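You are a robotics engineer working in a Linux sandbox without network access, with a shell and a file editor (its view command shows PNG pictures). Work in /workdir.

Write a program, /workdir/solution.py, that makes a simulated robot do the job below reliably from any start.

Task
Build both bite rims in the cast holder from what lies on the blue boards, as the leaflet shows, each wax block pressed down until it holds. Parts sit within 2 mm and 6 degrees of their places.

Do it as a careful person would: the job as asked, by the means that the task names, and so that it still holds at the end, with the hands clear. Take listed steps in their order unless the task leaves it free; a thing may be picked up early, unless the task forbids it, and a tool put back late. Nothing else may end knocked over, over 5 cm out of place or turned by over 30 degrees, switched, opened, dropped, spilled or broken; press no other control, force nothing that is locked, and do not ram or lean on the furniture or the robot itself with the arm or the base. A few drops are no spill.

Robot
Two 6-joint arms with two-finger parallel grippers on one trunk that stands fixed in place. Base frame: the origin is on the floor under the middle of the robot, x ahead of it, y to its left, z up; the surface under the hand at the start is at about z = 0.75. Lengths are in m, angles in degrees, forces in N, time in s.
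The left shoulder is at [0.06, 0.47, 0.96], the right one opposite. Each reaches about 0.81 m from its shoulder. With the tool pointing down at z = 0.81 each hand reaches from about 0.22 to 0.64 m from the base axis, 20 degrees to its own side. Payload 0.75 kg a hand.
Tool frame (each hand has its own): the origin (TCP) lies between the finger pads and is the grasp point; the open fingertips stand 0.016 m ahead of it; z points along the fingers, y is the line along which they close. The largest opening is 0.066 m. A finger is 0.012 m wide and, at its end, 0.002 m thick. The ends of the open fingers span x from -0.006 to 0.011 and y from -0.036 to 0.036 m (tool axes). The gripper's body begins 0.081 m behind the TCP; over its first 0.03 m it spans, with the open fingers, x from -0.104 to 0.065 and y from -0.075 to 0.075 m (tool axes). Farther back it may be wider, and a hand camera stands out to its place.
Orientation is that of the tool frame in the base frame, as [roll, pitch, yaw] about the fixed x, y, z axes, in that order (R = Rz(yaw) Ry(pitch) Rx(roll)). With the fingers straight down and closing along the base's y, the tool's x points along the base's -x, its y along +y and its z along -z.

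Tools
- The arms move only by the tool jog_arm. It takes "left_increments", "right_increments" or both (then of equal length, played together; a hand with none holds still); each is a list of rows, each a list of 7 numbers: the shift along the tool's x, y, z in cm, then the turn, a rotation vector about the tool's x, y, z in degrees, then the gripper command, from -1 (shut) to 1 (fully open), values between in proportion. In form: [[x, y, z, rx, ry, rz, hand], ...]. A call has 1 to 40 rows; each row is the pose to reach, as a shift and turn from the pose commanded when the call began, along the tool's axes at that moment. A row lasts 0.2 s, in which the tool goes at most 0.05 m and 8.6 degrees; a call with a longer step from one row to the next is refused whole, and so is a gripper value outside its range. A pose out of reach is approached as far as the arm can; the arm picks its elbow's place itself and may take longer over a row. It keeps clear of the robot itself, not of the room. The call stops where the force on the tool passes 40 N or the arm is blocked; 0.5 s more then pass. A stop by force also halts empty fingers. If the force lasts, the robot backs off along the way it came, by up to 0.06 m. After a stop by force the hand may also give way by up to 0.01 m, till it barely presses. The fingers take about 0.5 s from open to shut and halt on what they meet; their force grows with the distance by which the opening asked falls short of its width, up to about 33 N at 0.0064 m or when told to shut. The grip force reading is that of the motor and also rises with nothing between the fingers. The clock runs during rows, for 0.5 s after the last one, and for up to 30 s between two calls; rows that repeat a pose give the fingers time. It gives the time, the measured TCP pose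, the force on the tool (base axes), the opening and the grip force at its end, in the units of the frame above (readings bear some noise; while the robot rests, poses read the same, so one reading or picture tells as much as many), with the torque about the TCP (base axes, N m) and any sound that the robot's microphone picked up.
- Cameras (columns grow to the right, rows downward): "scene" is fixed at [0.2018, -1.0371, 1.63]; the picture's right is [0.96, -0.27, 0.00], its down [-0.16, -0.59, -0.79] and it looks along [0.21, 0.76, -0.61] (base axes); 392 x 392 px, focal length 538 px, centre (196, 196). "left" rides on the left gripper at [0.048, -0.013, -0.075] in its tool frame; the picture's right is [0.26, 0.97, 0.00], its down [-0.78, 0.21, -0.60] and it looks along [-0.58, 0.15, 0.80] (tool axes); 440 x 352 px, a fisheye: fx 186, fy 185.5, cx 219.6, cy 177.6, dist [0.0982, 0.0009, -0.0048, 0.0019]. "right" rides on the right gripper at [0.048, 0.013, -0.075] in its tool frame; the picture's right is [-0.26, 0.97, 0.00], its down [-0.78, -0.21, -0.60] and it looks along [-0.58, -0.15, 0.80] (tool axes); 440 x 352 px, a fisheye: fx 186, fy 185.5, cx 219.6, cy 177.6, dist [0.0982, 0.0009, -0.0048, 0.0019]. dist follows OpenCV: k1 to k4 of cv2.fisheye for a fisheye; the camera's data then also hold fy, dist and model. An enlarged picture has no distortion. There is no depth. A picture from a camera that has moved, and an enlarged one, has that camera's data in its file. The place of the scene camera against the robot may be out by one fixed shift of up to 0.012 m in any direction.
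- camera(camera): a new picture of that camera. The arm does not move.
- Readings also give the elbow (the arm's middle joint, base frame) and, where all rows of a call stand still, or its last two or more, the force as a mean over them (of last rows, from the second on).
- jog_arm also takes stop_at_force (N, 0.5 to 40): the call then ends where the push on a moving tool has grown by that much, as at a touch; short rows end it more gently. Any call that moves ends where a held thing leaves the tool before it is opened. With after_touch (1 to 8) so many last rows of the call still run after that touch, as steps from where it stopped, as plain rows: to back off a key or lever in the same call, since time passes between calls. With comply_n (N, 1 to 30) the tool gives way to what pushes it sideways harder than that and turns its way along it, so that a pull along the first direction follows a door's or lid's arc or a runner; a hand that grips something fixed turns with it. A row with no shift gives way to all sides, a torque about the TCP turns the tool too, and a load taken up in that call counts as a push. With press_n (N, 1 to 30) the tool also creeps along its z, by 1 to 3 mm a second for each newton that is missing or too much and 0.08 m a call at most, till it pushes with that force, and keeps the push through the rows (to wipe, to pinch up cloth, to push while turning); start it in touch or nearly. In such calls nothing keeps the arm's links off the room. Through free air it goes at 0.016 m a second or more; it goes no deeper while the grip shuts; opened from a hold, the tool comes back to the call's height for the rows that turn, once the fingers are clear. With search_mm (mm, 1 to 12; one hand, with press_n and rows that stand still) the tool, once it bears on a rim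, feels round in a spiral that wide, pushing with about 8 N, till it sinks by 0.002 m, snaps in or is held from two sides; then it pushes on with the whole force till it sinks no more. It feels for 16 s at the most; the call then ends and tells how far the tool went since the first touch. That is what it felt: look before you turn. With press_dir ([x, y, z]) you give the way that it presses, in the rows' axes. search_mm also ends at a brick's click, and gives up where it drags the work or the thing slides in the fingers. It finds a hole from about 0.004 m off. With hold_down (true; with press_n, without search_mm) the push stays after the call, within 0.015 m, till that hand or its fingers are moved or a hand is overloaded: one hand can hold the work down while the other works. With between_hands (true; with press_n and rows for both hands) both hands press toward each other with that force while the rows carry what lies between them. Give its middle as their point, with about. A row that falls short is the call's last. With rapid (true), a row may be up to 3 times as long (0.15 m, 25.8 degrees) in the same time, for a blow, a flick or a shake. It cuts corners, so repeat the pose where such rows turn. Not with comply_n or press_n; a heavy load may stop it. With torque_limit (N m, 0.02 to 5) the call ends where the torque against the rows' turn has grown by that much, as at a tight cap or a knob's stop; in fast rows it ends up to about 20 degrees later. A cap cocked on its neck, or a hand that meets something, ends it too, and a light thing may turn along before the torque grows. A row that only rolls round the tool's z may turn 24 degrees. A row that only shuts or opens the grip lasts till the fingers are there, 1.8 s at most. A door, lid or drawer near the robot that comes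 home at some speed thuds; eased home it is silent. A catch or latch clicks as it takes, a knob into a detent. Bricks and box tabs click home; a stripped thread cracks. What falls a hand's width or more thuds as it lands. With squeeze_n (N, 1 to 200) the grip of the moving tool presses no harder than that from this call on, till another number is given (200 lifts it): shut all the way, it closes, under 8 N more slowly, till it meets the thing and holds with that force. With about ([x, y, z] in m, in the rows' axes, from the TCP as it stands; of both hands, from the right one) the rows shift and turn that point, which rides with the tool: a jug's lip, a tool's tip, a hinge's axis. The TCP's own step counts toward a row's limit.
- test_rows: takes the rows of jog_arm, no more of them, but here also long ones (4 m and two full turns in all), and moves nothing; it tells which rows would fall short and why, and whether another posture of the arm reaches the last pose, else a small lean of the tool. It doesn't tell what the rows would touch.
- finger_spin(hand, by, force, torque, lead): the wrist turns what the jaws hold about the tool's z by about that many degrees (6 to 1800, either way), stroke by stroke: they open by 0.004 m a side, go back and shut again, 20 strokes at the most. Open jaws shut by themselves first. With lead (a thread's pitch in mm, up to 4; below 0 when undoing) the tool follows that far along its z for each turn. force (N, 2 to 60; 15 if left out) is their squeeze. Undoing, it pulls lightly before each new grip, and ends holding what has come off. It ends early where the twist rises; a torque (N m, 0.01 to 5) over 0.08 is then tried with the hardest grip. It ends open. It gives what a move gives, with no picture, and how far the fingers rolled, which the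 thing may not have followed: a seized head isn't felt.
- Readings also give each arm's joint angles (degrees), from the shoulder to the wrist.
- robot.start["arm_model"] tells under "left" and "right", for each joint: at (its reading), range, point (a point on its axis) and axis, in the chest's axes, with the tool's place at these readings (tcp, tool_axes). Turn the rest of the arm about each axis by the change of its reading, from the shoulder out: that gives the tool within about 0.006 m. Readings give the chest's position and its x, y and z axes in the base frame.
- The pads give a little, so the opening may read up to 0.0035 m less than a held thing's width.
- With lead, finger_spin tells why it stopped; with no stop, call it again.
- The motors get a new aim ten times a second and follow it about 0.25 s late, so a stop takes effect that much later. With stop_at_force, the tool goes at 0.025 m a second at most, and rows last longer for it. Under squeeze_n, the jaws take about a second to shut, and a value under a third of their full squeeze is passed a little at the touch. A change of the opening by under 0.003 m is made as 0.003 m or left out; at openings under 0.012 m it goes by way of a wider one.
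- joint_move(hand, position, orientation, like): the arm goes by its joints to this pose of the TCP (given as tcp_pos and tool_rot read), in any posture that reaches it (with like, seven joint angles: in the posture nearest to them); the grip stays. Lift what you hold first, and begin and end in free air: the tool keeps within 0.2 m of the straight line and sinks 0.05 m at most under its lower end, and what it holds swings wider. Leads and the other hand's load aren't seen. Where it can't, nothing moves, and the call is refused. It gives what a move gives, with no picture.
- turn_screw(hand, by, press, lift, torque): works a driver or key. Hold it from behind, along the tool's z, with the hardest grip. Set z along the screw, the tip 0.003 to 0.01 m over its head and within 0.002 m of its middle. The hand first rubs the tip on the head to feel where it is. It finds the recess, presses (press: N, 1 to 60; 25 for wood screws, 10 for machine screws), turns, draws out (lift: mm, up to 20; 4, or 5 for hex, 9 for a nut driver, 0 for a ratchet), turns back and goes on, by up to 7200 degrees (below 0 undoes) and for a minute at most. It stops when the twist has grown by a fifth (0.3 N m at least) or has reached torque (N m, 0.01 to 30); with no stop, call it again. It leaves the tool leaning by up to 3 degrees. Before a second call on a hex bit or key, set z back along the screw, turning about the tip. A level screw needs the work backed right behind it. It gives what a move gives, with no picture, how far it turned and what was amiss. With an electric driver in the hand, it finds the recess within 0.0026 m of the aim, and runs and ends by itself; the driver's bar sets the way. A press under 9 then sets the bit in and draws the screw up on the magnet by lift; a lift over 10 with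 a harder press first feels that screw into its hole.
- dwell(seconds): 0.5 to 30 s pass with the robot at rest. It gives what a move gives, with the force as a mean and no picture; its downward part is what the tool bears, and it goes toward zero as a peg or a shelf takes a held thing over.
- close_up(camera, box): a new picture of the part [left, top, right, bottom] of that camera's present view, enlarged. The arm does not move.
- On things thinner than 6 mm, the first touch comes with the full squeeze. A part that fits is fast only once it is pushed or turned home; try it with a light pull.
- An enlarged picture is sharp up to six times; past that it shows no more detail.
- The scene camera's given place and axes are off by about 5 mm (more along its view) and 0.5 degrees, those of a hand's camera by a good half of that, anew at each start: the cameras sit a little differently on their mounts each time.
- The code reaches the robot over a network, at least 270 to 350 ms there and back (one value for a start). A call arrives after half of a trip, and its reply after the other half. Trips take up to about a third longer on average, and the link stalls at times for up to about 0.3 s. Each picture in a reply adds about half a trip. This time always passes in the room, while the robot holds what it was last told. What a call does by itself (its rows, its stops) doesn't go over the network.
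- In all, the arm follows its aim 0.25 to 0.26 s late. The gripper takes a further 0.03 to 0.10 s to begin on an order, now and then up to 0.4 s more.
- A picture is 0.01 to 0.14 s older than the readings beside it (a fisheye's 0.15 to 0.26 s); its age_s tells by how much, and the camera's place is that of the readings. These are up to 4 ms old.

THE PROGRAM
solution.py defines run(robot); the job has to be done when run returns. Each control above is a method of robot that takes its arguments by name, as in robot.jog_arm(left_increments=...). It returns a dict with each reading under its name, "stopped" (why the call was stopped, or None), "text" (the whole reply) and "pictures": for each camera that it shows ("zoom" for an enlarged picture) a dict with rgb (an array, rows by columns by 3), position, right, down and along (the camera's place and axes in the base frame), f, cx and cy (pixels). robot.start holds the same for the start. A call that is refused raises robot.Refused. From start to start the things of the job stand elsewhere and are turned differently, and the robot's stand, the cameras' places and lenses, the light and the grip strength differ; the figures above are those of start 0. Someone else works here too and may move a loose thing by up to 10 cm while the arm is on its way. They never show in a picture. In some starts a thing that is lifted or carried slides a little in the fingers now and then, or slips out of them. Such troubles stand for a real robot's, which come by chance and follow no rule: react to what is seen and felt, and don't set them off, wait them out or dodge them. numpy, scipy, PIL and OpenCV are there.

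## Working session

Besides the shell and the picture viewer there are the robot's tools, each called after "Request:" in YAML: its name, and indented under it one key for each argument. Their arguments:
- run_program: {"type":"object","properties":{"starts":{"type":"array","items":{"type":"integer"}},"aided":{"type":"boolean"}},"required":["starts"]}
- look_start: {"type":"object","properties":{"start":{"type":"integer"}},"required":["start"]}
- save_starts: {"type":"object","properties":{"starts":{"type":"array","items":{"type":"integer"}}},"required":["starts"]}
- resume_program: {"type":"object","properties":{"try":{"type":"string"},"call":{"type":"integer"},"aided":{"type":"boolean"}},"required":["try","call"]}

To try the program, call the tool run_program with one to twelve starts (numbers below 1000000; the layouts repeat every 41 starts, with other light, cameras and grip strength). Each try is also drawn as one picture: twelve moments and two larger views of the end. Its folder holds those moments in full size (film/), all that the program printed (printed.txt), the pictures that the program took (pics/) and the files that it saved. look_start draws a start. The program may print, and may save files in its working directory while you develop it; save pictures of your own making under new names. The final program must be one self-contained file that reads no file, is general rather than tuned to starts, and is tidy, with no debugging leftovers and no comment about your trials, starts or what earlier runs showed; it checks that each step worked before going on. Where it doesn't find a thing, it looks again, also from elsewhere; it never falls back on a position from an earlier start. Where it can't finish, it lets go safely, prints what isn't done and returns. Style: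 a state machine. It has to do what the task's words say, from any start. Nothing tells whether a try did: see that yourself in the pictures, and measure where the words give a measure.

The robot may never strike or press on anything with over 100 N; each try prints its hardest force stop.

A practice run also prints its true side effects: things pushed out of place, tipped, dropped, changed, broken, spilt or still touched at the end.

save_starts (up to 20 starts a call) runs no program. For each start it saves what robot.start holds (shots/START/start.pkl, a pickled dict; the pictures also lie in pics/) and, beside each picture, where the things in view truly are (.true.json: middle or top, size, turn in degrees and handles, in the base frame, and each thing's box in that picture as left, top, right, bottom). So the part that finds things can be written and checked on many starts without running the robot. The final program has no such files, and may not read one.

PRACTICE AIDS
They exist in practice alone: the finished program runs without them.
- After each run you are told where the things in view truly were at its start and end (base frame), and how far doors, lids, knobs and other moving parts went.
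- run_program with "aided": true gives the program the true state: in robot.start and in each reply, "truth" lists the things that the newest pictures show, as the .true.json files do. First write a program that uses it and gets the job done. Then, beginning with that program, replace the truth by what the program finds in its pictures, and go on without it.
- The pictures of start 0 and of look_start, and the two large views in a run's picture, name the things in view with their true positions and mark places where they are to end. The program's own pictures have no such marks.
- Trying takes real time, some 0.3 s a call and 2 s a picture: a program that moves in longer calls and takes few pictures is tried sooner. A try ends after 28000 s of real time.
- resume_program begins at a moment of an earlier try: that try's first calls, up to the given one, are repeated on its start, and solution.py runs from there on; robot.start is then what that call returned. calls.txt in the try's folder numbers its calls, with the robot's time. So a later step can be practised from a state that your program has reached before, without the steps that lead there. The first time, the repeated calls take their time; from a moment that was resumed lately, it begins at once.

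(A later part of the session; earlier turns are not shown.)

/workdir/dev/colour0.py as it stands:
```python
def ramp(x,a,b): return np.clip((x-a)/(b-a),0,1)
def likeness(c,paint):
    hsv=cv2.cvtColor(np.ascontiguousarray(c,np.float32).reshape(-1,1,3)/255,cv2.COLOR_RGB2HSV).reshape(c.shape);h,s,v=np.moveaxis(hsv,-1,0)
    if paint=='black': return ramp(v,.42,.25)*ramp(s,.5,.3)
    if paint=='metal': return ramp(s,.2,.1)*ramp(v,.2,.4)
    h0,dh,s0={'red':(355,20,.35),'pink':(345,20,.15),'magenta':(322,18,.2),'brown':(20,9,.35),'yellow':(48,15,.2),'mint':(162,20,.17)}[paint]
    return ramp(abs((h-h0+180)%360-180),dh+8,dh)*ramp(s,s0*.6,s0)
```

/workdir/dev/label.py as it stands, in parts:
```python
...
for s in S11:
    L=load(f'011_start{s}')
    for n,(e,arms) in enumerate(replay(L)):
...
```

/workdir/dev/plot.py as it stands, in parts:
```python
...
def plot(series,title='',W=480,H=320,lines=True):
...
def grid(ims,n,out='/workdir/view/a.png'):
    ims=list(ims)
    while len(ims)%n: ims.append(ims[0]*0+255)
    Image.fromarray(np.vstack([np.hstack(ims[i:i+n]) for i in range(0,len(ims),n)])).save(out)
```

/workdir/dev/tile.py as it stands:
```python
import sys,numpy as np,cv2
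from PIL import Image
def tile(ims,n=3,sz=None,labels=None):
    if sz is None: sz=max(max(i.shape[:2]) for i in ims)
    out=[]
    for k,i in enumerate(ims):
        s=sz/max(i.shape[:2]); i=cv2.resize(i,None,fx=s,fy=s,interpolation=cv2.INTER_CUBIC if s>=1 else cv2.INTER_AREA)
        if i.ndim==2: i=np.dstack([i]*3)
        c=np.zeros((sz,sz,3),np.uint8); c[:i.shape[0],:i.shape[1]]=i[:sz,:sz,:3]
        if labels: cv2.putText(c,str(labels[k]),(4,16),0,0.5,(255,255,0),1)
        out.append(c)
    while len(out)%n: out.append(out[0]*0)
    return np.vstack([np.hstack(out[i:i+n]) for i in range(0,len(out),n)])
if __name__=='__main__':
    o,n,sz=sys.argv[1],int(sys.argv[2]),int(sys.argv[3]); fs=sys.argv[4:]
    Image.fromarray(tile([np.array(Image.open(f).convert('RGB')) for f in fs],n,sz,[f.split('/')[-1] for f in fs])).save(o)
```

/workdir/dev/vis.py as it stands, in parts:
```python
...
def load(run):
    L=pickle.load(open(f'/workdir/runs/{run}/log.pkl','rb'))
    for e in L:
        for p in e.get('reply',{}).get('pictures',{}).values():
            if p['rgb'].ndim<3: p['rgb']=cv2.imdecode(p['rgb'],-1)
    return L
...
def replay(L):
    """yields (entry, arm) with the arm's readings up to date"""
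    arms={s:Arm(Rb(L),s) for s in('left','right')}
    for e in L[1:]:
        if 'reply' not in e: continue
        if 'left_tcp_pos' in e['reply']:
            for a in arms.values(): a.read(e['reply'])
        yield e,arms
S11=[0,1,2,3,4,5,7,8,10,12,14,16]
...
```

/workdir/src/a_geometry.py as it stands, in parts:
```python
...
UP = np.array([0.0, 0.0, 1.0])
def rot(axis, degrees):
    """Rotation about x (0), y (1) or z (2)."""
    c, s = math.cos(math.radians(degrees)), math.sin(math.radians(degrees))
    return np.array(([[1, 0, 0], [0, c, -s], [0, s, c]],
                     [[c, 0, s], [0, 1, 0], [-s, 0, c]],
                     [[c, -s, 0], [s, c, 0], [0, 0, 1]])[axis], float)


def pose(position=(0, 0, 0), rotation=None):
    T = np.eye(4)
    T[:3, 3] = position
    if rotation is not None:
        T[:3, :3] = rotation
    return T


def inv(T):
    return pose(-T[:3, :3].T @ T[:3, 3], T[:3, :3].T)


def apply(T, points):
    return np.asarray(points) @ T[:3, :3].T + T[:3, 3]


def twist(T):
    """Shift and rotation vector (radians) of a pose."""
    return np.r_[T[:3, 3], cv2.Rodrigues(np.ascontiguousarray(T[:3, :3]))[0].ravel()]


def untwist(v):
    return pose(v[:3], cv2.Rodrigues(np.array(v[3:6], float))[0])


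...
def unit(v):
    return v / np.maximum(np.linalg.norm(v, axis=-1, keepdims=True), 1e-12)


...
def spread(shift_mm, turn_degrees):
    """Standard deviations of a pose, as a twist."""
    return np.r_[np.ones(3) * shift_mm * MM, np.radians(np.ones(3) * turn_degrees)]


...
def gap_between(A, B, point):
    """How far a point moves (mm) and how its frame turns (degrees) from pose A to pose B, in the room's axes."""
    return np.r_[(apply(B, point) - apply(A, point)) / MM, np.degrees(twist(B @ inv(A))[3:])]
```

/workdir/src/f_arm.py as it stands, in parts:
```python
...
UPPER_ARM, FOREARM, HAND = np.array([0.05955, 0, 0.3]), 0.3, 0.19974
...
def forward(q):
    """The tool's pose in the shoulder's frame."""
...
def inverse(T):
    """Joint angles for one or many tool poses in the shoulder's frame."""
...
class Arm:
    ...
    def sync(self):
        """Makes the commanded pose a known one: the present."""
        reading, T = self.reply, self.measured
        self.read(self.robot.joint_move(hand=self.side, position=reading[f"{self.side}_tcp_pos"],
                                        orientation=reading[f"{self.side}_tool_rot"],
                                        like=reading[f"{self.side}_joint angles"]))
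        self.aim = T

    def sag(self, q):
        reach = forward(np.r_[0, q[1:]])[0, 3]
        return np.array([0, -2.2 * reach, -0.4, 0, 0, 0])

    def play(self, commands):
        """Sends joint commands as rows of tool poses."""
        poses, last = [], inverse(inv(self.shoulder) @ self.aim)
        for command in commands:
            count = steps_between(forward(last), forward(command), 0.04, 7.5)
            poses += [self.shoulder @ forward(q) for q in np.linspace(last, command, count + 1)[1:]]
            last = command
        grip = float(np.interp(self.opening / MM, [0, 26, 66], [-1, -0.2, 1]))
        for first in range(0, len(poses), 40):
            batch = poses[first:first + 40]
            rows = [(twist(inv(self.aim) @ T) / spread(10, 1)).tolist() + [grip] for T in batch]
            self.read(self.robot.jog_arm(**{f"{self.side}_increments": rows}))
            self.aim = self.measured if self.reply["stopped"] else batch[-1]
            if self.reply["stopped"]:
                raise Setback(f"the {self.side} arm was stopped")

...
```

View /workdir/view/a.png

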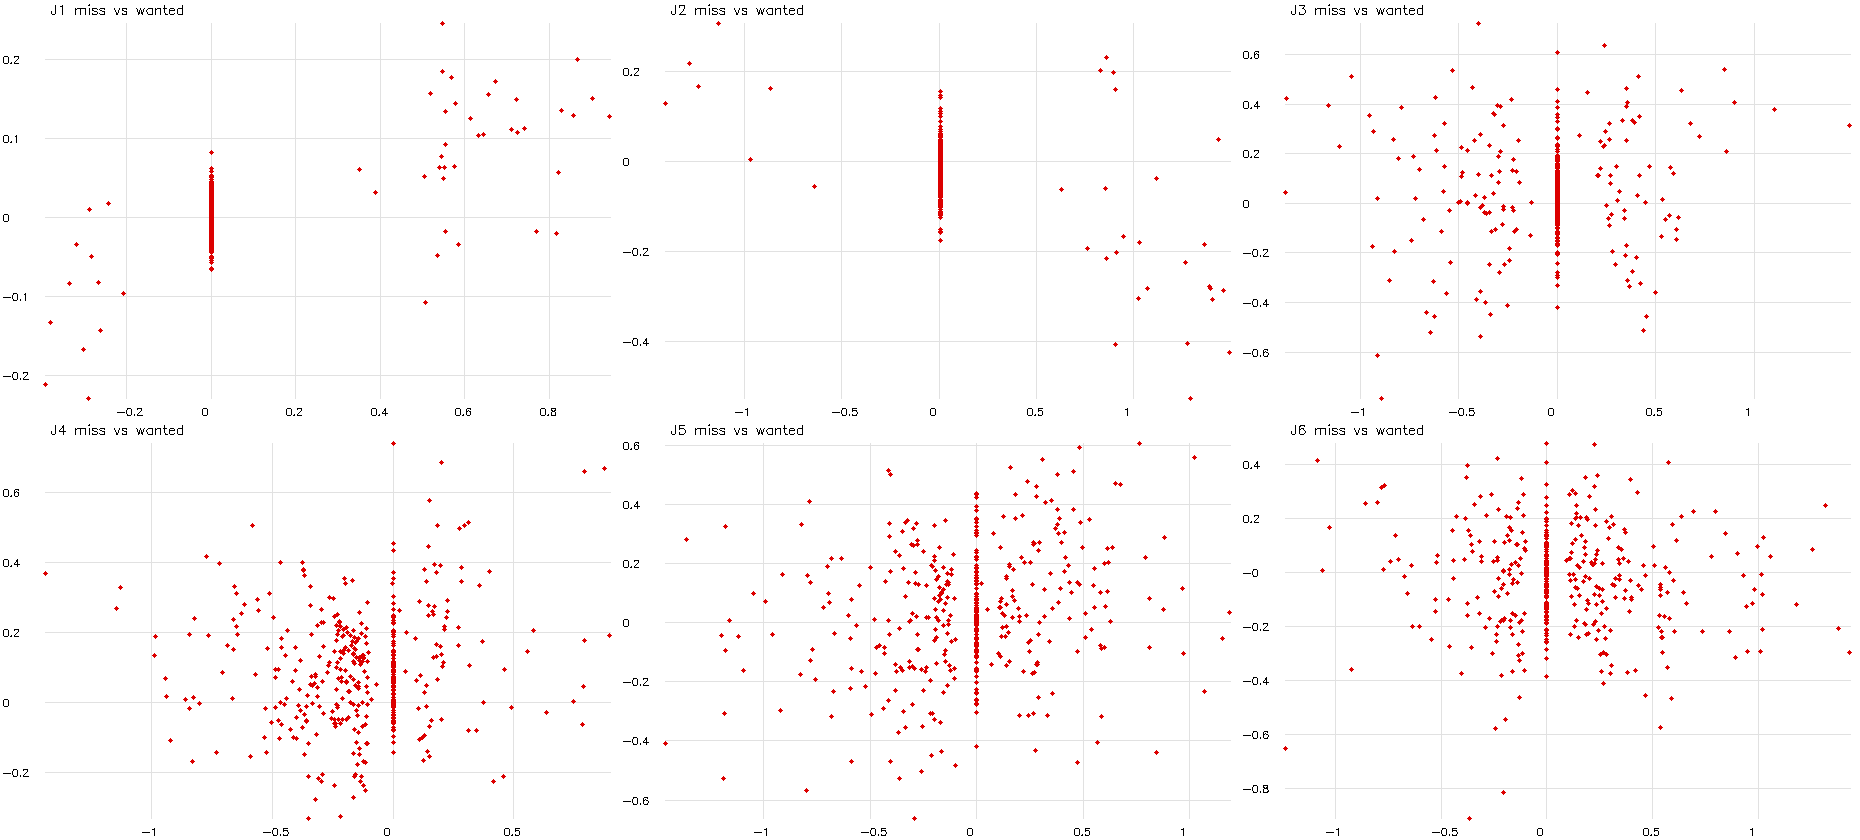

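```bash
cd /workdir/dev; cat > t.py <<'E'
from vis import *
from plot import *
R=pickle.load(open('fine.pkl','rb'))
np.set_printoptions(formatter={'float':lambda x:'%5.2f'%x})
for key in((0,'left'),(4,'right'),(10,'left')):
    X=[r for r in R if (r['s'],r['side'])==key];print(key,X[0]['q0'])
    for r in X[:16]: print('want',r['tgt']-r['q0'],'push',r['cmd']-r['tgt'],'got',r['q1']-r['q0'])
E
python t.py; tail -5 ../runs/011_start0/calls.txt | cut -c1-400
```

```text
(0, 'left') [-44.49 46.25 56.90 -24.15 68.71 32.15]
want [ 0.59  0.63 -0.39 -0.11  0.02  0.66] push [ 0.20 -0.49 -0.80 -0.20  0.30  0.15] got [ 0.55  0.57 -0.41 -0.03  0.15  0.55]
want [ 0.00  0.01 -0.00 -0.00 -0.10  0.00] push [-0.00 -1.29 -0.40  0.00 -0.30 -0.00] got [-0.01  0.01 -0.14  0.06 -0.02 -0.05]
want [-0.00  0.01 -0.42  0.00  0.34 -0.12] push [ 0.00 -1.27 -0.80 -0.00  0.30 -0.15] got [ 0.01  0.01 -0.16 -0.01  0.28 -0.07]
want [-0.00  0.01 -0.23  0.00 -0.00  0.00] push [ 0.00 -1.27 -0.93  0.00  0.00 -0.00] got [-0.02 -0.04 -0.10  0.17 -0.42 -0.01]
want [-0.00  0.01  0.00 -0.16  0.29  0.00] push [-0.00 -1.27 -0.40 -0.20  0.33 -0.00] got [ 0.02 -0.04  0.18 -0.10  0.15  0.04]
want [-0.00  0.01  0.00 -0.16 -0.00  0.00] push [-0.00 -1.27 -0.40 -0.23  0.00 -0.00] got [-0.02 -0.01  0.00  0.04 -0.13 -0.01]
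want [-0.00  0.01  0.00 -0.15 -0.00  0.00] push [-0.00 -1.27 -0.40 -0.34 -0.00 -0.00] got [ 0.02 -0.06  0.23  0.02 -0.07  0.04]
want [-0.00  0.01 -0.30 -0.16  0.26  0.00] push [-0.00 -1.27 -0.99 -0.42  0.40 -0.00] got [ 0.00  0.06 -0.11 -0.31  0.09  0.04]
want [ 0.00  0.01  0.42 -0.23 -0.46  0.00] push [-0.00 -1.31  0.00 -0.35 -0.34 -0.00] got [ 0.06 -0.03  0.53 -0.12 -0.54 -0.08]
want [-0.00  0.01 -0.00 -0.31  0.00  0.30] push [ 0.00 -1.31 -0.40 -0.41 -0.00  0.15] got [-0.04 -0.02  0.02 -0.29 -0.05  0.52]
want [ 0.35 -1.78  3.72 -0.15 -1.46  0.84] push [ 0.20 -2.09 -0.06 -0.42 -0.30  0.04] got [ 0.41 -1.64  4.17 -0.36 -1.87  0.99]
want [ 0.00  0.01 -0.66  0.00  0.65  0.00] push [-0.00 -1.29 -1.09  0.00  0.49 -0.00] got [ 0.04  0.06 -1.10  0.04  1.12  0.20]
want [ 0.00  0.01  0.27  0.00 -0.27 -0.37] push [ 0.00 -1.29 -0.06  0.00 -0.30 -0.18] got [-0.02 -0.03  0.23  0.17 -0.36 -0.49]
want [ 0.00  0.01 -0.00 -0.14  0.15  0.00] push [-0.00 -1.29 -0.40 -0.42  0.34 -0.00] got [-0.01  0.03 -0.05 -0.02  0.11 -0.13]
(4, 'right') [50.34 41.89 65.63 -27.39 60.21 36.87]
want [-0.21  1.51 -2.00  0.17  0.35 -0.46] push [-0.20 -0.49 -0.80  0.20  0.30 -0.15] got [-0.30  1.35 -2.10  0.42  0.76 -0.56]
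want [ 0.00  0.01  0.34 -0.00 -0.72  0.00] push [ 0.00 -1.29  0.00 -0.00 -0.30  0.00] got [ 0.05 -0.06  0.28  0.05 -0.67  0.01]
want [-0.00  0.01  0.00 -0.13  0.11 -0.00] push [ 0.00 -1.29 -0.40 -0.20  0.30  0.00] got [-0.01 -0.04  0.05  0.07  0.07 -0.06]
want [-0.00  0.01  0.00 -0.17 -0.00 -0.00] push [ 0.00 -1.29 -0.40 -0.30  0.00  0.00] got [-0.01 -0.05  0.00 -0.01  0.17 -0.05]
want [-0.00  0.01  0.35 -0.30 -0.64  0.34] push [-0.00 -1.29  0.03 -0.38 -0.33  0.15] got [ 0.00  0.01  0.18 -0.17 -0.42  0.33]
want [-0.00  0.01  0.00 -0.53 -0.59  0.29] push [ 0.00 -1.28 -0.40 -0.44 -0.43  0.16] got [-0.01  0.02 -0.09 -0.63 -0.74  0.46]
want [-0.00  0.01  0.00  0.16  0.26 -0.24] push [-0.00 -1.28 -0.40  0.20  0.32 -0.15] got [-0.01 -0.04  0.05  0.42  0.39 -0.47]
want [ 0.00  0.01  0.00 -0.23 -0.19  0.22] push [-0.00 -1.28 -0.40 -0.39 -0.36  0.07] got [-0.00 -0.05  0.07 -0.27 -0.33  0.25]
want [ 0.00  0.01 -0.48  0.15 -0.00 -0.38] push [-0.00 -1.27 -0.80  0.07  0.00 -0.04] got [ 0.06 -0.01 -0.38  0.08 -0.28 -0.18]
want [ 0.00  0.01  0.00 -0.17  0.18  0.00] push [ 0.00 -1.27 -0.40 -0.37  0.26  0.00] got [ 0.03  0.03 -0.09 -0.10  0.61 -0.05]
want [-0.00  0.01  0.00 -0.13 -0.30  0.00] push [ 0.00 -1.27 -0.40 -0.41 -0.29 -0.00] got [-0.03 -0.03  0.01  0.09 -0.27 -0.32]
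want [ 0.83  1.02 -1.38 -0.29  0.54  1.00] push [ 0.20 -0.48 -0.85 -0.50  0.11  0.05] got [ 0.96  0.72 -0.95 -0.50  0.52  1.09]
want [-0.00  0.01  0.32 -0.47 -0.69  0.60] push [ 0.00 -1.28  0.12 -0.50 -0.30  0.05] got [ 0.00  0.05  0.36 -0.58 -0.59  0.77]
want [-0.00  0.01  0.00  0.00 -0.19 -0.00] push [ 0.00 -1.28 -0.40 -0.00 -0.35  0.00] got [-0.01 -0.07  0.07  0.02 -0.15  0.01]
want [-0.00  0.01  0.00  0.00 -0.12 -0.00] push [-0.00 -1.28 -0.40  0.00 -0.38  0.00] got [ 0.04 -0.01 -0.07 -0.07  0.06  0.16]
(10, 'left') [-36.76 48.35 54.41 -26.01 64.82 34.02]
want [ 0.55  0.85 -0.83 -0.11  0.22  0.54] push [ 0.20 -0.54 -0.80 -0.20  0.30  0.15] got [ 0.69  0.79 -1.02  0.18  0.42  0.33]
want [ 0.00  0.01  0.42 -0.77 -0.35  0.57] push [-0.00 -1.34 -0.00 -0.20 -0.30  0.15] got [-0.02  0.04  0.10 -0.36 -0.04  0.22]
want [ 0.00  0.01  0.00 -0.23 -0.00  0.11] push [-0.00 -1.34 -0.40 -0.35  0.00  0.30] got [ 0.01  0.04 -0.12 -0.02  0.16  0.17]
want [-0.00  0.01  0.26 -0.33 -0.30  0.10] push [ 0.00 -1.34  0.15 -0.45 -0.45  0.27] got [-0.01 -0.17  0.52 -0.34 -0.45  0.16]
want [-0.00  0.01 -1.04  0.20  0.97 -0.71] push [ 0.00 -1.32 -0.80  0.20  0.30 -0.15] got [-0.01  0.03 -0.53  0.34  0.86 -0.58]
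want [-0.00  0.01 -0.48 -0.16 -0.00 -0.12] push [-0.00 -1.32 -0.95 -0.45 -0.00 -0.22] got [-0.01  0.04 -0.36 -0.24  0.18  0.23]
want [-0.00  0.01 -0.28  0.17 -0.00 -0.44] push [-0.00 -1.32 -1.01  0.13  0.00 -0.37] got [ 0.04 -0.05 -0.30  0.30  0.05 -0.29]
want [-0.00  0.01  0.00 -0.22 -0.00 -0.14] push [ 0.00 -1.32 -0.40 -0.41 -0.00 -0.37] got [-0.00 -0.06  0.15 -0.15 -0.10 -0.17]
want [-0.00  0.01  0.15 -0.32 -0.00  0.00] push [-0.00 -1.35  0.02 -0.45 -0.00 -0.00] got [ 0.01 -0.15  0.60 -0.60 -0.16  0.25]
want [-0.00  0.01  0.00  0.11 -0.34  0.00] push [ 0.00 -1.35 -0.40  0.07 -0.38 -0.00] got [-0.04  0.04 -0.14  0.19  0.00 -0.06]
want [ 0.00  0.01  0.00 -0.00 -0.23  0.00] push [-0.00 -1.35 -0.40  0.00 -0.53 -0.00] got [-0.01  0.04  0.16  0.21 -0.21 -0.04]
want [ 0.00  0.01 -0.23 -0.00 -0.00 -0.21] push [-0.00 -1.35 -1.00  0.00  0.00 -0.36] got [ 0.02 -0.07 -0.24  0.15 -0.02 -0.20]
want [-0.00  0.01  0.00 -0.23  0.14  0.00] push [ 0.00 -1.35 -0.40 -0.31  0.35  0.00] got [ 0.02  0.01  0.04 -0.25  0.30 -0.01]
want [-0.00  0.01  0.00 -0.00 -0.20 -0.00] push [ 0.00 -1.35 -0.40  0.00 -0.53  0.00] got [ 0.02  0.00 -0.10  0.07  0.13  0.13]
want [ 0.39 -1.79  3.95 -0.44 -1.94  1.32] push [ 0.20 -2.14 -0.13 -0.30 -0.68  0.25] got [ 0.42 -1.67  4.46 -0.43 -2.49  1.57]
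want [-0.00  0.01 -0.79 -0.00  0.84 -0.36] push [ 0.00 -1.33 -0.99  0.00  0.27 -0.36] got [ 0.02 -0.03 -0.40  0.01  0.41 -0.25]
114 210.7 s jog_arm
115 212.3 s jog_arm
116 213.9 s jog_arm
117 215.7 s jog_arm
118 221.9 s jog_arm
```

```bash
cd /workdir/dev; cat > t.py <<'E'
from vis import *
from scipy.optimize import least_squares
np.set_printoptions(formatter={'float':lambda x:'%6.3f'%x})
R=pickle.load(open('fine.pkl','rb'));k=0;OUT=[];EL=[]
for s in S11:
    L=load(f'011_start{s}');last={}
    for e,arms in replay(L):
        if e['call'] in('jog_arm','joint_move'):
            side=e['kw'].get('hand') or list(e['kw'])[0].split('_')[0];a=arms[side];r=e['reply'];j=np.delete(r[side+'_joint angles'],2)
            el=np.array(r[side+'_elbow']);sh=a.shoulder
            def res(q):
                T=sh@forward(q);return np.r_[(T[:3,3]-a.measured[:3,3])/.0001,np.degrees(twist(inv(T)@a.measured)[3:])/.1,(apply(sh,rot(2,q[0])@rot(1,q[1])@UPPER_ARM)-el)/.0001]
            ls=least_squares(res,a.q);cur=dict(ik=a.q,j=j,ls=ls.x,el=el,res=ls.fun);EL.append((s,side,j,a.q,el,ls.fun))
            if e['call']=='jog_arm' and len(e['kw'][side+'_increments'])==4: R[k]['a']=last[side];R[k]['b']=cur;k+=1
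            last[side]=cur
for m in('ik','j','ls'):
    print(m,np.array([np.std([(r['b'][m]-r['a'][m])[j] for r in R if abs((r['tgt']-r['q0'])[j])<.02]) for j in range(6)]))
print('elbow',np.std([r['b']['el']-r['a']['el'] for r in R if abs(r['tgt']-r['q0'])[:2].max()<.02],0)*1000)
for x in EL[:12]: print(x[1],x[2],x[3],x[5])
E
python t.py
```

```text
ik [ 0.023  0.050  0.132  0.126  0.160  0.134]
j [ 0.014  0.034  0.119  0.141  0.174  0.141]
ls [ 0.034  0.037  0.146  0.163  0.185  0.148]
elbow [ 0.179  0.203  0.236]
left [52.100 17.600 72.000 -0.100 91.700 51.900] [-52.148 17.567 71.963  0.144 91.627 -51.940] [-0.268  0.087 -0.002 -0.299  0.936  0.000  1.550 -1.210  3.055]
left [ 0.200 -21.500 122.900 -0.100 78.400  0.000] [-0.226 -21.559 122.932  0.102 78.327 -0.047] [ 0.622  0.150 -0.125 -0.532 -2.166  0.000 -1.041  0.681  2.477]
right [25.700 11.500 88.100  0.000 81.400 25.500] [25.728 11.525 88.079 -0.064 81.425 25.534] [-0.249 -0.157  0.050  0.546  0.874 -0.000  1.384  0.796  3.060]
right [ 0.500 -21.300 122.900  0.000 78.200  0.400] [ 0.501 -21.356 122.883 -0.003 78.173  0.502] [-0.201 -0.910  0.042  3.173  0.700  0.000  0.327 -4.035 -0.636]
left [-3.100 -16.800 133.100  0.100 68.400 -0.700] [ 3.163 -16.780 133.065 -0.157 68.417  0.719] [-0.408  0.432  0.189 -1.565  1.404 -0.000 -0.202  3.598  3.615]
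left [-1.500  6.200 107.500 -0.200 66.400  0.000] [ 1.510  6.216 107.435  0.109 66.449  0.067] [ 0.279 -0.580 -0.116  2.049 -0.923  0.000 -1.333  2.309 -3.095]
left [-1.100 23.100 83.800 -0.100 63.100  0.000] [ 1.133 23.122 83.778  0.106 63.100 -0.016] [-0.042 -0.548  0.016  1.907  0.171 -0.000 -3.038  1.403 -4.502]
left [19.800 23.700 84.600  0.000 57.000 -0.300] [-19.751 23.652 84.667 -0.076 56.881  0.282] [ 0.297  0.345 -0.054 -1.485 -0.496  0.000 -1.816 -0.536 -1.902]
left [27.200 14.800 96.300  0.000 68.900 -0.100] [-27.184 14.783 96.366 -0.000 68.852  0.016] [-0.129  0.294  0.096 -0.706  0.867 -0.000  0.025 -0.717  0.110]
left [42.200 -8.600 125.200  0.100 63.200  0.100] [-42.220 -8.558 125.233 -0.112 63.224 -0.069] [ 0.364 -0.244 -0.218 -0.223 -1.513  0.000 -1.263 -0.511 -3.057]
left [61.800 18.900 89.300 -0.100 71.800  0.000] [-61.757 18.939 89.259  0.105 71.802  0.010] [ 0.524  0.366  0.024 -2.213  0.262  0.000 -0.509 -2.874  3.787]
left [46.400 30.900 70.000 -0.100 74.200  0.000] [-46.379 30.842 70.098  0.102 74.160 -0.007] [-0.237  0.322  0.077 -0.177  1.352 -0.000  1.035 -1.265  1.295]
```

```bash
cd /workdir/dev; cat > t.py <<'E'
from vis import *
np.set_printoptions(formatter={'float':lambda x:'%6.3f'%x})
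R=pickle.load(open('fine.pkl','rb'))
W=np.array([r['tgt']-r['q0'] for r in R]);G=np.array([r['q1']-r['q0'] for r in R]);key=[(r['s'],r['side']) for r in R];z=abs(W)<.02
small=abs(W).max(1)<.7
for j in range(6):
    k=[i for i in range(len(R)-1) if z[i,j] and z[i+1,j] and key[i]==key[i+1] and small[i] and small[i+1]]
    print(j+1,len(k),'lag1',np.corrcoef(G[k,j],G[np.array(k)+1,j])[0,1].round(2),'mean',G[z[:,j],j].mean().round(3))
E_=G-W
print(np.corrcoef(E_[small&z[:,0]&z[:,1]].T))
for i in np.flatnonzero(z[:,:5].all(1)): print(W[i],G[i],gap_between(forward(R[i]['q0']),forward(R[i]['q1']),[0,0,0]))
print()
for i in np.flatnonzero(z[:,:3].all(1)&z[:,4])[:25]: print(W[i],G[i],gap_between(forward(R[i]['q0']),forward(R[i]['q0']+G[i]*[1,1,1,0,1,1]),[0,0,0]))
E
python t.py
```

```text
1 297 lag1 -0.36 mean 0.001
2 297 lag1 -0.42 mean -0.014
3 155 lag1 -0.2 mean 0.022
4 48 lag1 -0.15 mean 0.078
5 55 lag1 0.32 mean 0.032
6 52 lag1 -0.29 mean -0.012
[[ 1.000  0.225 -0.019 -0.153 -0.022  0.187]
 [ 0.225  1.000 -0.403 -0.037  0.174 -0.016]
 [-0.019 -0.403  1.000 -0.236 -0.601  0.238]
 [-0.153 -0.037 -0.236  1.000  0.224 -0.666]
 [-0.022  0.174 -0.601  0.224  1.000 -0.192]
 [ 0.187 -0.016  0.238 -0.666 -0.192  1.000]]
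[-0.000  0.008 -0.000  0.000  0.000  0.163] [-0.020 -0.055  0.093  0.071  0.020  0.302] [-0.400  0.200 -0.100  0.100 -0.146 -0.306]
[ 0.000  0.008 -0.000  0.000  0.000 -0.370] [-0.004 -0.049  0.104 -0.002 -0.263 -0.213] [ 0.100  0.500  0.100  0.057 -0.082  0.300]
[ 0.000  0.009  0.000 -0.000 -0.000 -0.188] [ 0.046  0.116 -0.199  0.173 -0.076 -0.264] [ 1.300  0.300 -0.200  0.043 -0.073  0.254]
[-0.000  0.008  0.000 -0.000 -0.000 -0.252] [-0.022  0.017 -0.078  0.104  0.077 -0.210] [-0.000  0.000  0.100 -0.053  0.085  0.100]
[-0.000  0.008  0.000 -0.000 -0.000 -0.139] [ 0.018  0.012 -0.043 -0.014  0.079  0.098] [-0.100 -0.000  0.100  0.000 -0.000 -0.100]
[-0.000  0.008  0.000  0.000 -0.000 -0.246] [-0.013 -0.032  0.065 -0.034 -0.202 -0.130] [ 0.300  0.300  0.100  0.053 -0.085  0.200]
[-0.000  0.009 -0.000  0.000  0.000 -0.117] [ 0.002 -0.037  0.073 -0.024 -0.026  0.035] [-0.100  0.100  0.000  0.000  0.000  0.000]
[ 0.000  0.009 -0.000 -0.000  0.000 -0.365] [-0.052  0.038 -0.172  0.740  0.058 -1.274] [-0.300  0.200 -0.400 -0.439  0.202  0.506]
[ 0.000  0.009 -0.000 -0.000  0.000 -0.178] [-0.016 -0.018 -0.025  0.232  0.043 -0.167] [-0.100 -0.100 -0.000  0.004  0.120 -0.025]
[-0.000  0.008 -0.000  0.000  0.000 -0.326] [-0.015 -0.032  0.033  0.047 -0.039 -0.418] [ 0.000 -0.000  0.100 -0.135  0.019  0.362]
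[-0.000  0.008  0.000 -0.000 -0.000  0.133] [ 0.009  0.018 -0.073 -0.009  0.096  0.080] [ 0.000  0.000  0.200  0.000 -0.000 -0.100]
[ 0.000  0.008 -0.000  0.000  0.000 -0.104] [ 0.000 -0.014 -0.015  0.007  0.025 -0.015] [-0.000  0.000  0.200  0.000  0.000  0.000]
[ 0.000  0.008 -0.000  0.000  0.000 -0.100] [ 0.000 -0.014 -0.015  0.007  0.025 -0.015] [ 0.000  0.000  0.200  0.000  0.000  0.000]
[ 0.000  0.007 -0.000 -0.000  0.000  0.116] [ 0.038 -0.044  0.231  0.033 -0.260  0.298] [ 0.300  0.600 -0.800  0.024 -0.209 -0.124]
[-0.000  0.008  0.000  0.000 -0.000 -0.232] [ 0.007  0.014  0.195 -0.007 -0.183 -0.186] [-0.300 -0.100 -1.200 -0.131  0.025  0.254]
[-0.000  0.008 -0.000  0.000  0.000 -0.197] [-0.032 -0.018  0.007  0.434  0.080 -0.740] [-0.200  0.800 -0.500  0.310  0.253  0.400]
[-0.000  0.007 -0.000  0.000  0.000 -0.237] [-0.025  0.021 -0.061  0.079  0.078 -0.492] [-0.100  0.000 -0.000  0.126  0.182  0.369]
[-0.000  0.007 -0.000  0.000  0.000 -0.230] [ 0.021  0.017 -0.051  0.003  0.040  0.005] [ 0.200  0.100  0.100  0.000  0.000  0.000]

[-0.000  0.007  0.000 -0.165 -0.000  0.000] [-0.019 -0.012  0.003  0.039 -0.134 -0.006] [ 0.227 -0.392  0.151 -0.081 -0.100  0.040]
[-0.000  0.007  0.000 -0.150 -0.000  0.000] [ 0.018 -0.063  0.235  0.024 -0.069  0.043] [-0.345  0.643 -0.669  0.075  0.056  0.006]
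[-0.000  0.007 -0.000 -0.312  0.000  0.305] [-0.040 -0.022  0.024 -0.295 -0.053  0.515] [-0.230 -0.319  0.117 -0.107 -0.234 -0.489]
[ 0.000  0.007  0.000 -0.645 -0.000  0.222] [-0.023 -0.013 -0.066 -0.452  0.052  0.031] [ 0.259 -0.002  0.462  0.035 -0.022 -0.071]
[ 0.000  0.008 -0.000 -0.157  0.000  0.280] [ 0.006  0.006 -0.051  0.013  0.042 -0.022] [ 0.087 -0.032  0.219 -0.011  0.007  0.004]
[ 0.000  0.008 -0.000 -0.157  0.000  0.260] [ 0.011  0.035 -0.072 -0.005  0.394  0.197] [-0.995  0.311 -0.207  0.119  0.184 -0.348]
[-0.000  0.008 -0.000 -0.104  0.000 -0.165] [ 0.022  0.021 -0.025 -0.076  0.042 -0.394] [ 0.084  0.179 -0.104 -0.005  0.234  0.339]
[-0.000  0.008 -0.000  0.000  0.000  0.163] [-0.020 -0.055  0.093  0.071  0.020  0.302] [-0.478  0.034 -0.003  0.043 -0.108 -0.287]
[-0.000  0.008 -0.000 -0.399  0.000  0.574] [-0.003 -0.008  0.168 -0.444 -0.029  0.983] [-0.550  0.349 -0.919  0.111 -0.397 -0.830]
[ 0.000  0.008 -0.000  0.000  0.000 -0.370] [-0.004 -0.049  0.104 -0.002 -0.263 -0.213] [ 0.095  0.502  0.097  0.058 -0.081  0.299]
[ 0.000  0.008  0.000 -0.222  0.000  0.179] [ 0.000 -0.007 -0.007  0.004  0.012 -0.008] [ 0.010 -0.005  0.106 -0.002 -0.004  0.001]
[ 0.000  0.008  0.000 -0.216 -0.000  0.175] [ 0.018 -0.048  0.103 -0.122 -0.067  0.215] [-0.287  0.026 -0.069  0.120  0.017 -0.133]
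[-0.000  0.008  0.000 -0.474 -0.000  0.242] [-0.039  0.023 -0.004 -0.381 -0.081  0.029] [ 0.018 -0.390 -0.214 -0.030 -0.061 -0.041]
[-0.000  0.008  0.000 -0.139 -0.000 -0.000] [ 0.011 -0.061  0.065 -0.272 -0.067  0.140] [ 0.071  0.093  0.201 -0.059 -0.087 -0.098]
[-0.000  0.008 -0.000  0.110  0.000 -0.177] [ 0.006  0.004 -0.047  0.004  0.043 -0.010] [ 0.095 -0.012  0.204 -0.003  0.002  0.001]
[-0.000  0.008 -0.000  0.105  0.000 -0.185] [-0.027 -0.019  0.010  0.087 -0.050 -0.048] [-0.018 -0.253  0.096 -0.013 -0.038  0.034]
[-0.000  0.007  0.000 -0.146 -0.000  0.279] [ 0.018 -0.029  0.043 -0.183  0.129  0.469] [-0.432  0.428  0.100 -0.050  0.011 -0.466]
[-0.000  0.007 -0.000 -0.112  0.000  0.000] [ 0.025 -0.035 -0.006 -0.231  0.023 -0.003] [ 0.136  0.164  0.347 -0.012 -0.014  0.020]
[-0.000  0.008 -0.000 -0.209  0.000 -0.000] [-0.006 -0.038  0.092 -0.020 -0.049  0.031] [-0.048 -0.194 -0.130  0.006  0.019 -0.006]
[ 0.000  0.008  0.000 -0.207 -0.000  0.000] [ 0.000  0.000  0.000  0.000  0.000  0.000] [ 0.000  0.000  0.000  0.000  0.000  0.000]
[ 0.000  0.008  0.000 -0.207 -0.000  0.000] [-0.015 -0.067  0.039 -0.059  0.311 -0.120] [ 0.161 -1.183  0.215 -0.300 -0.003 -0.079]
[ 0.000  0.008  0.000 -0.125 -0.000  0.000] [ 0.021 -0.105  0.180 -0.293  0.242  0.127] [-0.373 -1.320 -0.218 -0.209  0.078 -0.210]
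[ 0.000  0.009  0.000 -0.000 -0.000 -0.188] [ 0.046  0.116 -0.199  0.173 -0.076 -0.264] [ 1.116 -0.077  0.049 -0.092  0.025  0.300]
[ 0.000  0.008  0.000  0.131 -0.000 -0.350] [ 0.014 -0.011  0.236  0.158 -0.302 -0.271] [-0.319  0.192 -1.097 -0.065  0.012  0.384]
[-0.000  0.008  0.000 -0.000 -0.000 -0.252] [-0.022  0.017 -0.078  0.104  0.077 -0.210] [ 0.254 -0.131  0.241 -0.111  0.004  0.129]
```

```bash
cd /workdir/dev; cat > t.py <<'E'
from vis import *
from plot import *
np.set_printoptions(formatter={'float':lambda x:'%6.3f'%x})
R=[]
for s in S11:
    L=load(f'011_start{s}');aim={};last={}
    for e,arms in replay(L):
        if e['call']=='joint_move':
            a=arms[e['kw']['hand']];aim[a.side]=pose(e['kw']['position'],rot(2,e['kw']['orientation'][2])@rot(1,e['kw']['orientation'][1])@rot(0,e['kw']['orientation'][0]));last[a.side]=a.q
        if e['call']=='jog_arm':
            side=list(e['kw'])[0].split('_')[0];a=arms[side];rows=np.array(e['kw'][side+'_increments'])
            P=[aim[side]@untwist(r[:6]*spread(10,1)) for r in rows];Q=np.array([inverse(inv(a.shoulder)@T) for T in P]);aim[side]=P[-1]
            if 4<=len(rows)<40: R.append(dict(k=(s,side),q0=last[side],q1=a.q,peak=Q[-2],fin=Q[-1],n=len(rows),prev=Q[-5] if len(Q)>4 else last[side]+a.sag(last[side])))
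            last[side]=a.q
def lever(q):
    R1=rot(2,q[0]);R2=R1@rot(1,q[1]);R3=R2@rot(1,q[2]);R4=R3@rot(2,q[3]);R5=R4@rot(1,q[4]);R6=R5@rot(2,q[5])
    ax=np.array([UP,R1[:,1],R1[:,1],R3[:,2],R4[:,1],R5[:,2]]);V=np.array([unit(R2@UPPER_ARM),R3[:,2],R6[:,2],R6[:,0]])
    return ax@np.cross(V,UP).T
keys=sorted({r['k'] for r in R});ims=[]
for j in range(6):
    X=[];Y=[];K=[];N=[]
    for r in R:
        w=np.sign((r['peak']-r['fin'])[j])
        if abs((r['peak']-r['fin'])[j])<.03 or w*(r['q1']-r['q0'])[j]<.25 and r['n']==4 or w*(r['peak']-r['prev'])[j]<0: continue
        f=lever(r['q1'])[j][{0:4,1:0,2:1}.get(j,2):];X.append(np.r_[w,w*(r['n']>4),1,f]);Y.append((r['peak']-r['q1'])[j]);K.append(keys.index(r['k']))
    X,Y,K=map(np.array,(X,Y,K));c=np.linalg.lstsq(X,Y,rcond=1e-3)[0];e=Y-X@c;g=X[:,3:]@c[3:]
    X2=np.c_[X,X[:,0]*abs(g)];c2=np.linalg.lstsq(X2,Y,rcond=1e-3)[0];e2=Y-X2@c2
    Z=np.c_[X2,np.eye(24)[K]*X[:,:1],np.eye(24)[K]];c3=np.linalg.solve(Z.T@Z+np.diag([1e-6]*X2.shape[1]+[1]*48),Z.T@Y);e3=Y-Z@c3
    print(j+1,len(Y),'c',c,'rms %.3f'%e.std(),'\n     load',c2,'%.3f'%e2.std(),'per arm %.3f (fine %.3f)'%(e3.std(),e3[X[:,1]==0].std()),'fric sd %.3f off sd %.3f'%(c3[-48:-24].std(),c3[-24:].std()))
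    ims.append(plot([(g[m],Y[m]) for m in((X[:,0]>0)&(X[:,1]==0),(X[:,0]<0)&(X[:,1]==0),X[:,1]>0,X[:,1]<0)],f'J{j+1}',620,420,False))
grid(ims,3)
E
python t.py
```

```text
1 95 c [ 0.108 -0.001 -0.008] rms 0.071 
     load [ 0.108 -0.001 -0.008  0.000] 0.071 per arm 0.049 (fine 0.053) fric sd 0.037 off sd 0.021
2 130 c [ 0.956  0.000 -2.537  3.839 -4.471 -0.583  0.015] rms 0.161 
     load [ 1.338 -0.000 -2.420  3.961 -4.430 -0.611  0.027 -0.307] 0.159 per arm 0.128 (fine 0.131) fric sd 0.060 off sd 0.064
3 234 c [ 0.310  0.032 -0.184  0.306 -0.083 -0.057] rms 0.269 
     load [ 0.239  0.031 -0.157  0.319 -0.076 -0.072  0.223] 0.269 per arm 0.225 (fine 0.218) fric sd 0.081 off sd 0.117
4 251 c [ 0.140  0.008  0.056  0.667 -0.067] rms 0.168 
     load [ 0.350 -0.002  0.065  0.628 -0.142 -0.741] 0.167 per arm 0.143 (fine 0.146) fric sd 0.056 off sd 0.057
5 286 c [ 0.133  0.094 -0.060  0.290  0.082] rms 0.202 
     load [ 0.149  0.094 -0.094  0.271  0.130 -0.576] 0.202 per arm 0.170 (fine 0.168) fric sd 0.088 off sd 0.089
6 262 c [ 0.085  0.082  0.015  0.000 -0.149] rms 0.208 
     load [ 0.036  0.063  0.019  0.000 -0.118  1.480] 0.207 per arm 0.178 (fine 0.175) fric sd 0.050 off sd 0.078
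```

View /workdir/view/a.png

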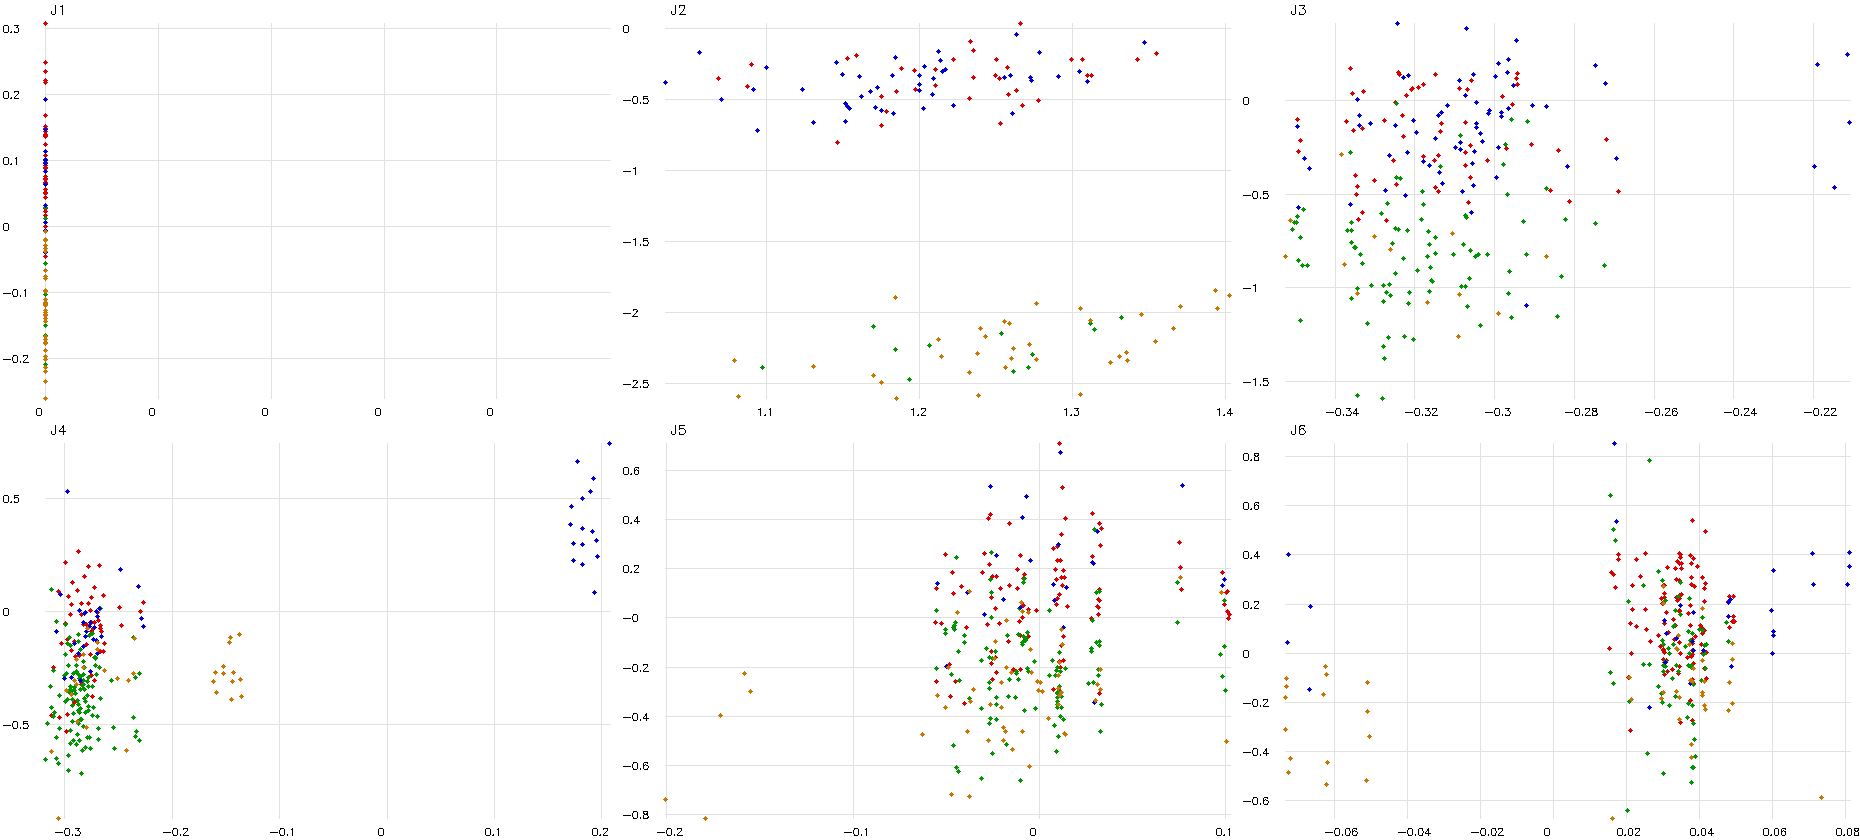

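```bash
cd /workdir/dev; cat >> t.py <<'E'
print()
FR=np.array([.11,.95,.31,.14,.15,.1])
def sag2(q):
    L=lever(q);return np.array([0,-2.2*forward(np.r_[0,q[1:]])[0,3],-.49,.67*L[3,2]*.8,.5*L[4,2],0])
E=[]
for i,r in enumerate(R):
    w=np.sign(r['peak']-r['fin'])*(abs(r['peak']-r['fin'])>.03);ok=(w*(r['q1']-r['q0'])>.08)&(w*(r['peak']-r['prev'])>0)
    E.append(np.where(ok,r['peak']-r['q1']-w*FR-sag2(r['q1']),np.nan))
E=np.array(E);K=np.array([keys.index(r['k']) for r in R]);n4=np.array([r['n']==4 for r in R])
print('mean',np.nanmean(E,0),'sd fine',np.nanstd(E[n4],0),'sd long',np.nanstd(E[~n4],0))
for lag in(1,2,3,5,8,12):
    m=(K[lag:]==K[:-lag])&n4[lag:]&n4[:-lag];print(lag,np.sqrt(np.nanmean((E[lag:]-E[:-lag])[m]**2,0)/2))
for k in(0,5,12):
    print(keys[k]);print(np.c_[E[K==k],[r['n'] for r in R if r['k']==keys[k]]])
E
python t.py | tail -n +13
```

```text
mean [-0.009  0.017 -0.005 -0.010  0.031  0.036] sd fine [ 0.076  0.179  0.281  0.174  0.217  0.206] sd long [ 0.065  0.165  0.276  0.153  0.228  0.210]
1 [   nan    nan  0.249  0.169  0.210  0.176]
2 [   nan    nan  0.246  0.160  0.202  0.184]
3 [   nan    nan  0.220  0.147  0.193  0.168]
5 [   nan    nan  0.261  0.158  0.224  0.190]
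8 [   nan    nan  0.270  0.161  0.187  0.182]
12 [ 0.067  0.069  0.267  0.188  0.192  0.208]
(0, 'left')
[[   nan    nan    nan    nan    nan    nan 23.000]
 [   nan    nan    nan    nan    nan    nan  8.000]
 [   nan    nan    nan    nan    nan    nan 13.000]
 [   nan    nan    nan    nan    nan    nan 11.000]
 [   nan    nan    nan    nan    nan    nan 12.000]
 [   nan    nan    nan    nan    nan    nan  9.000]
 [   nan    nan    nan    nan    nan    nan 13.000]
 [   nan    nan    nan    nan    nan    nan 15.000]
 [   nan    nan    nan    nan    nan    nan 11.000]
 [   nan    nan    nan    nan    nan    nan  9.000]
 [   nan    nan    nan    nan    nan    nan 12.000]
 [   nan -0.216    nan -0.084    nan    nan 21.000]
 [   nan    nan    nan    nan    nan    nan 20.000]
 [   nan    nan    nan    nan    nan    nan  9.000]
 [   nan    nan  0.118 -0.097 -0.070 -0.020 20.000]
 [   nan    nan    nan    nan    nan    nan 21.000]
 [ 0.124 -0.097  0.018    nan  0.071  0.163  4.000]
 [   nan    nan    nan    nan    nan    nan  4.000]
 [-0.104 -0.011  0.045  0.169 -0.090 -0.128  5.000]
 [   nan    nan -0.255    nan  0.266    nan  4.000]
 [   nan    nan -0.261    nan    nan    nan  4.000]
 [   nan    nan    nan  0.071  0.370    nan  4.000]
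 [   nan    nan    nan    nan    nan    nan  4.000]
 [   nan    nan    nan    nan    nan    nan  4.000]
 [   nan    nan -0.384  0.062  0.475    nan  4.000]
 [-0.091 -0.046 -0.078  0.058  0.131 -0.074  5.000]
 [   nan    nan  0.069 -0.125 -0.051    nan  4.000]
 [   nan    nan    nan -0.083    nan -0.160  4.000]
 [ 0.029 -0.000 -0.321  0.131  0.312 -0.202  4.000]
 [   nan    nan  0.150    nan -0.083    nan  4.000]
 [   nan    nan  0.169    nan -0.006  0.037  4.000]
 [   nan    nan    nan    nan  0.274    nan  4.000]
 [   nan    nan    nan    nan    nan    nan 28.000]]
(2, 'right')
[[   nan    nan    nan    nan    nan    nan 26.000]
 [   nan    nan    nan    nan    nan    nan  8.000]
 [   nan    nan    nan    nan    nan    nan 13.000]
 [   nan    nan    nan    nan    nan    nan 12.000]
 [   nan    nan    nan    nan    nan    nan 12.000]
 [   nan    nan    nan    nan    nan    nan  9.000]
 [   nan    nan    nan    nan    nan    nan 13.000]
 [   nan    nan    nan    nan    nan    nan 15.000]
 [   nan    nan    nan    nan    nan    nan 11.000]
 [   nan    nan    nan    nan    nan    nan  9.000]
 [   nan    nan    nan    nan    nan    nan 13.000]
 [   nan  0.009  0.149 -0.049 -0.400    nan 19.000]
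 [   nan    nan    nan    nan    nan    nan 22.000]
 [   nan  0.127 -0.283  0.182 -0.001 -0.247 11.000]
 [   nan  0.020    nan  0.253    nan -0.387 22.000]
 [   nan    nan    nan    nan    nan    nan 15.000]
 [ 0.122  0.026 -0.025  0.169  0.264 -0.099  4.000]
 [   nan    nan    nan  0.224 -0.080 -0.037  4.000]
 [ 0.004  0.148 -0.158 -0.008  0.230  0.033  5.000]
 [   nan    nan    nan  0.220    nan -0.186  4.000]
 [   nan    nan    nan    nan    nan    nan  4.000]
 [   nan    nan    nan    nan    nan    nan  4.000]
 [   nan    nan    nan    nan    nan    nan  4.000]
 [   nan    nan    nan    nan  0.111    nan  4.000]
 [   nan    nan    nan  0.174    nan -0.062  4.000]
 [-0.026  0.049  0.110 -0.082  0.110  0.302  5.000]
 [   nan    nan    nan    nan  0.486    nan  4.000]
 [   nan    nan -0.023    nan    nan    nan  4.000]
 [   nan    nan    nan    nan  0.143    nan  4.000]
 [   nan    nan    nan    nan  0.385    nan  4.000]
 [   nan    nan    nan -0.126  0.015 -0.090  4.000]
 [   nan    nan    nan    nan    nan    nan  4.000]
 [-0.014  0.200 -0.403 -0.036  0.145 -0.064  4.000]
 [   nan    nan -0.141 -0.091 -0.140  0.250  4.000]
 [   nan    nan    nan  0.246 -0.134 -0.124  4.000]
 [   nan    nan    nan  0.112 -0.187  0.045  4.000]
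 [   nan    nan    nan    nan -0.230    nan  4.000]
 [   nan    nan    nan    nan    nan    nan  4.000]
 [   nan    nan    nan  0.029    nan    nan  4.000]
 [   nan    nan    nan    nan    nan    nan 30.000]]
(7, 'left')
[[   nan    nan    nan    nan    nan    nan 14.000]
 [   nan    nan    nan    nan    nan    nan  8.000]
 [   nan    nan    nan    nan    nan    nan 13.000]
 [   nan    nan    nan    nan    nan    nan 12.000]
 [   nan    nan    nan    nan    nan    nan 12.000]
 [   nan    nan    nan    nan    nan    nan  9.000]
 [   nan    nan    nan    nan    nan    nan 13.000]
 [   nan    nan    nan    nan    nan    nan 15.000]
 [   nan    nan    nan    nan    nan    nan 11.000]
 [   nan    nan    nan    nan    nan    nan  9.000]
 [   nan    nan    nan    nan    nan    nan 10.000]
 [   nan    nan    nan    nan    nan    nan 21.000]
 [   nan    nan    nan    nan    nan    nan 19.000]
 [   nan    nan    nan    nan    nan    nan  8.000]
 [   nan    nan    nan    nan    nan    nan 20.000]
 [   nan    nan    nan    nan    nan    nan 23.000]
 [-0.087 -0.391  0.148  0.025 -0.209  0.029  4.000]
 [   nan    nan    nan -0.222    nan    nan  4.000]
 [   nan    nan    nan -0.159    nan  0.279  4.000]
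 [   nan    nan    nan    nan    nan    nan  4.000]
 [   nan    nan    nan    nan    nan    nan  4.000]
 [   nan    nan    nan    nan -0.197    nan  4.000]
 [   nan    nan    nan    nan -0.201    nan  4.000]
 [-0.061  0.187  0.043 -0.005 -0.409 -0.104  5.000]
 [   nan    nan    nan -0.204 -0.141    nan  4.000]
 [   nan    nan    nan    nan  0.159    nan  4.000]
 [ 0.080 -0.136 -0.034    nan -0.045  0.138  5.000]
 [   nan    nan    nan  0.063 -0.046    nan  4.000]
 [   nan    nan    nan -0.233 -0.016  0.006  4.000]
 [   nan    nan    nan    nan -0.141 -0.213  4.000]
 [   nan    nan    nan -0.251 -0.022    nan  4.000]
 [-0.022 -0.024  0.076 -0.265  0.167  0.029  4.000]
 [   nan    nan  0.112 -0.245 -0.103    nan  4.000]
 [   nan    nan    nan    nan    nan    nan 25.000]]/workdir/dev/t.py:43: RuntimeWarning: Mean of empty slice
  m=(K[lag:]==K[:-lag])&n4[lag:]&n4[:-lag];print(lag,np.sqrt(np.nanmean((E[lag:]-E[:-lag])[m]**2,0)/2))
```

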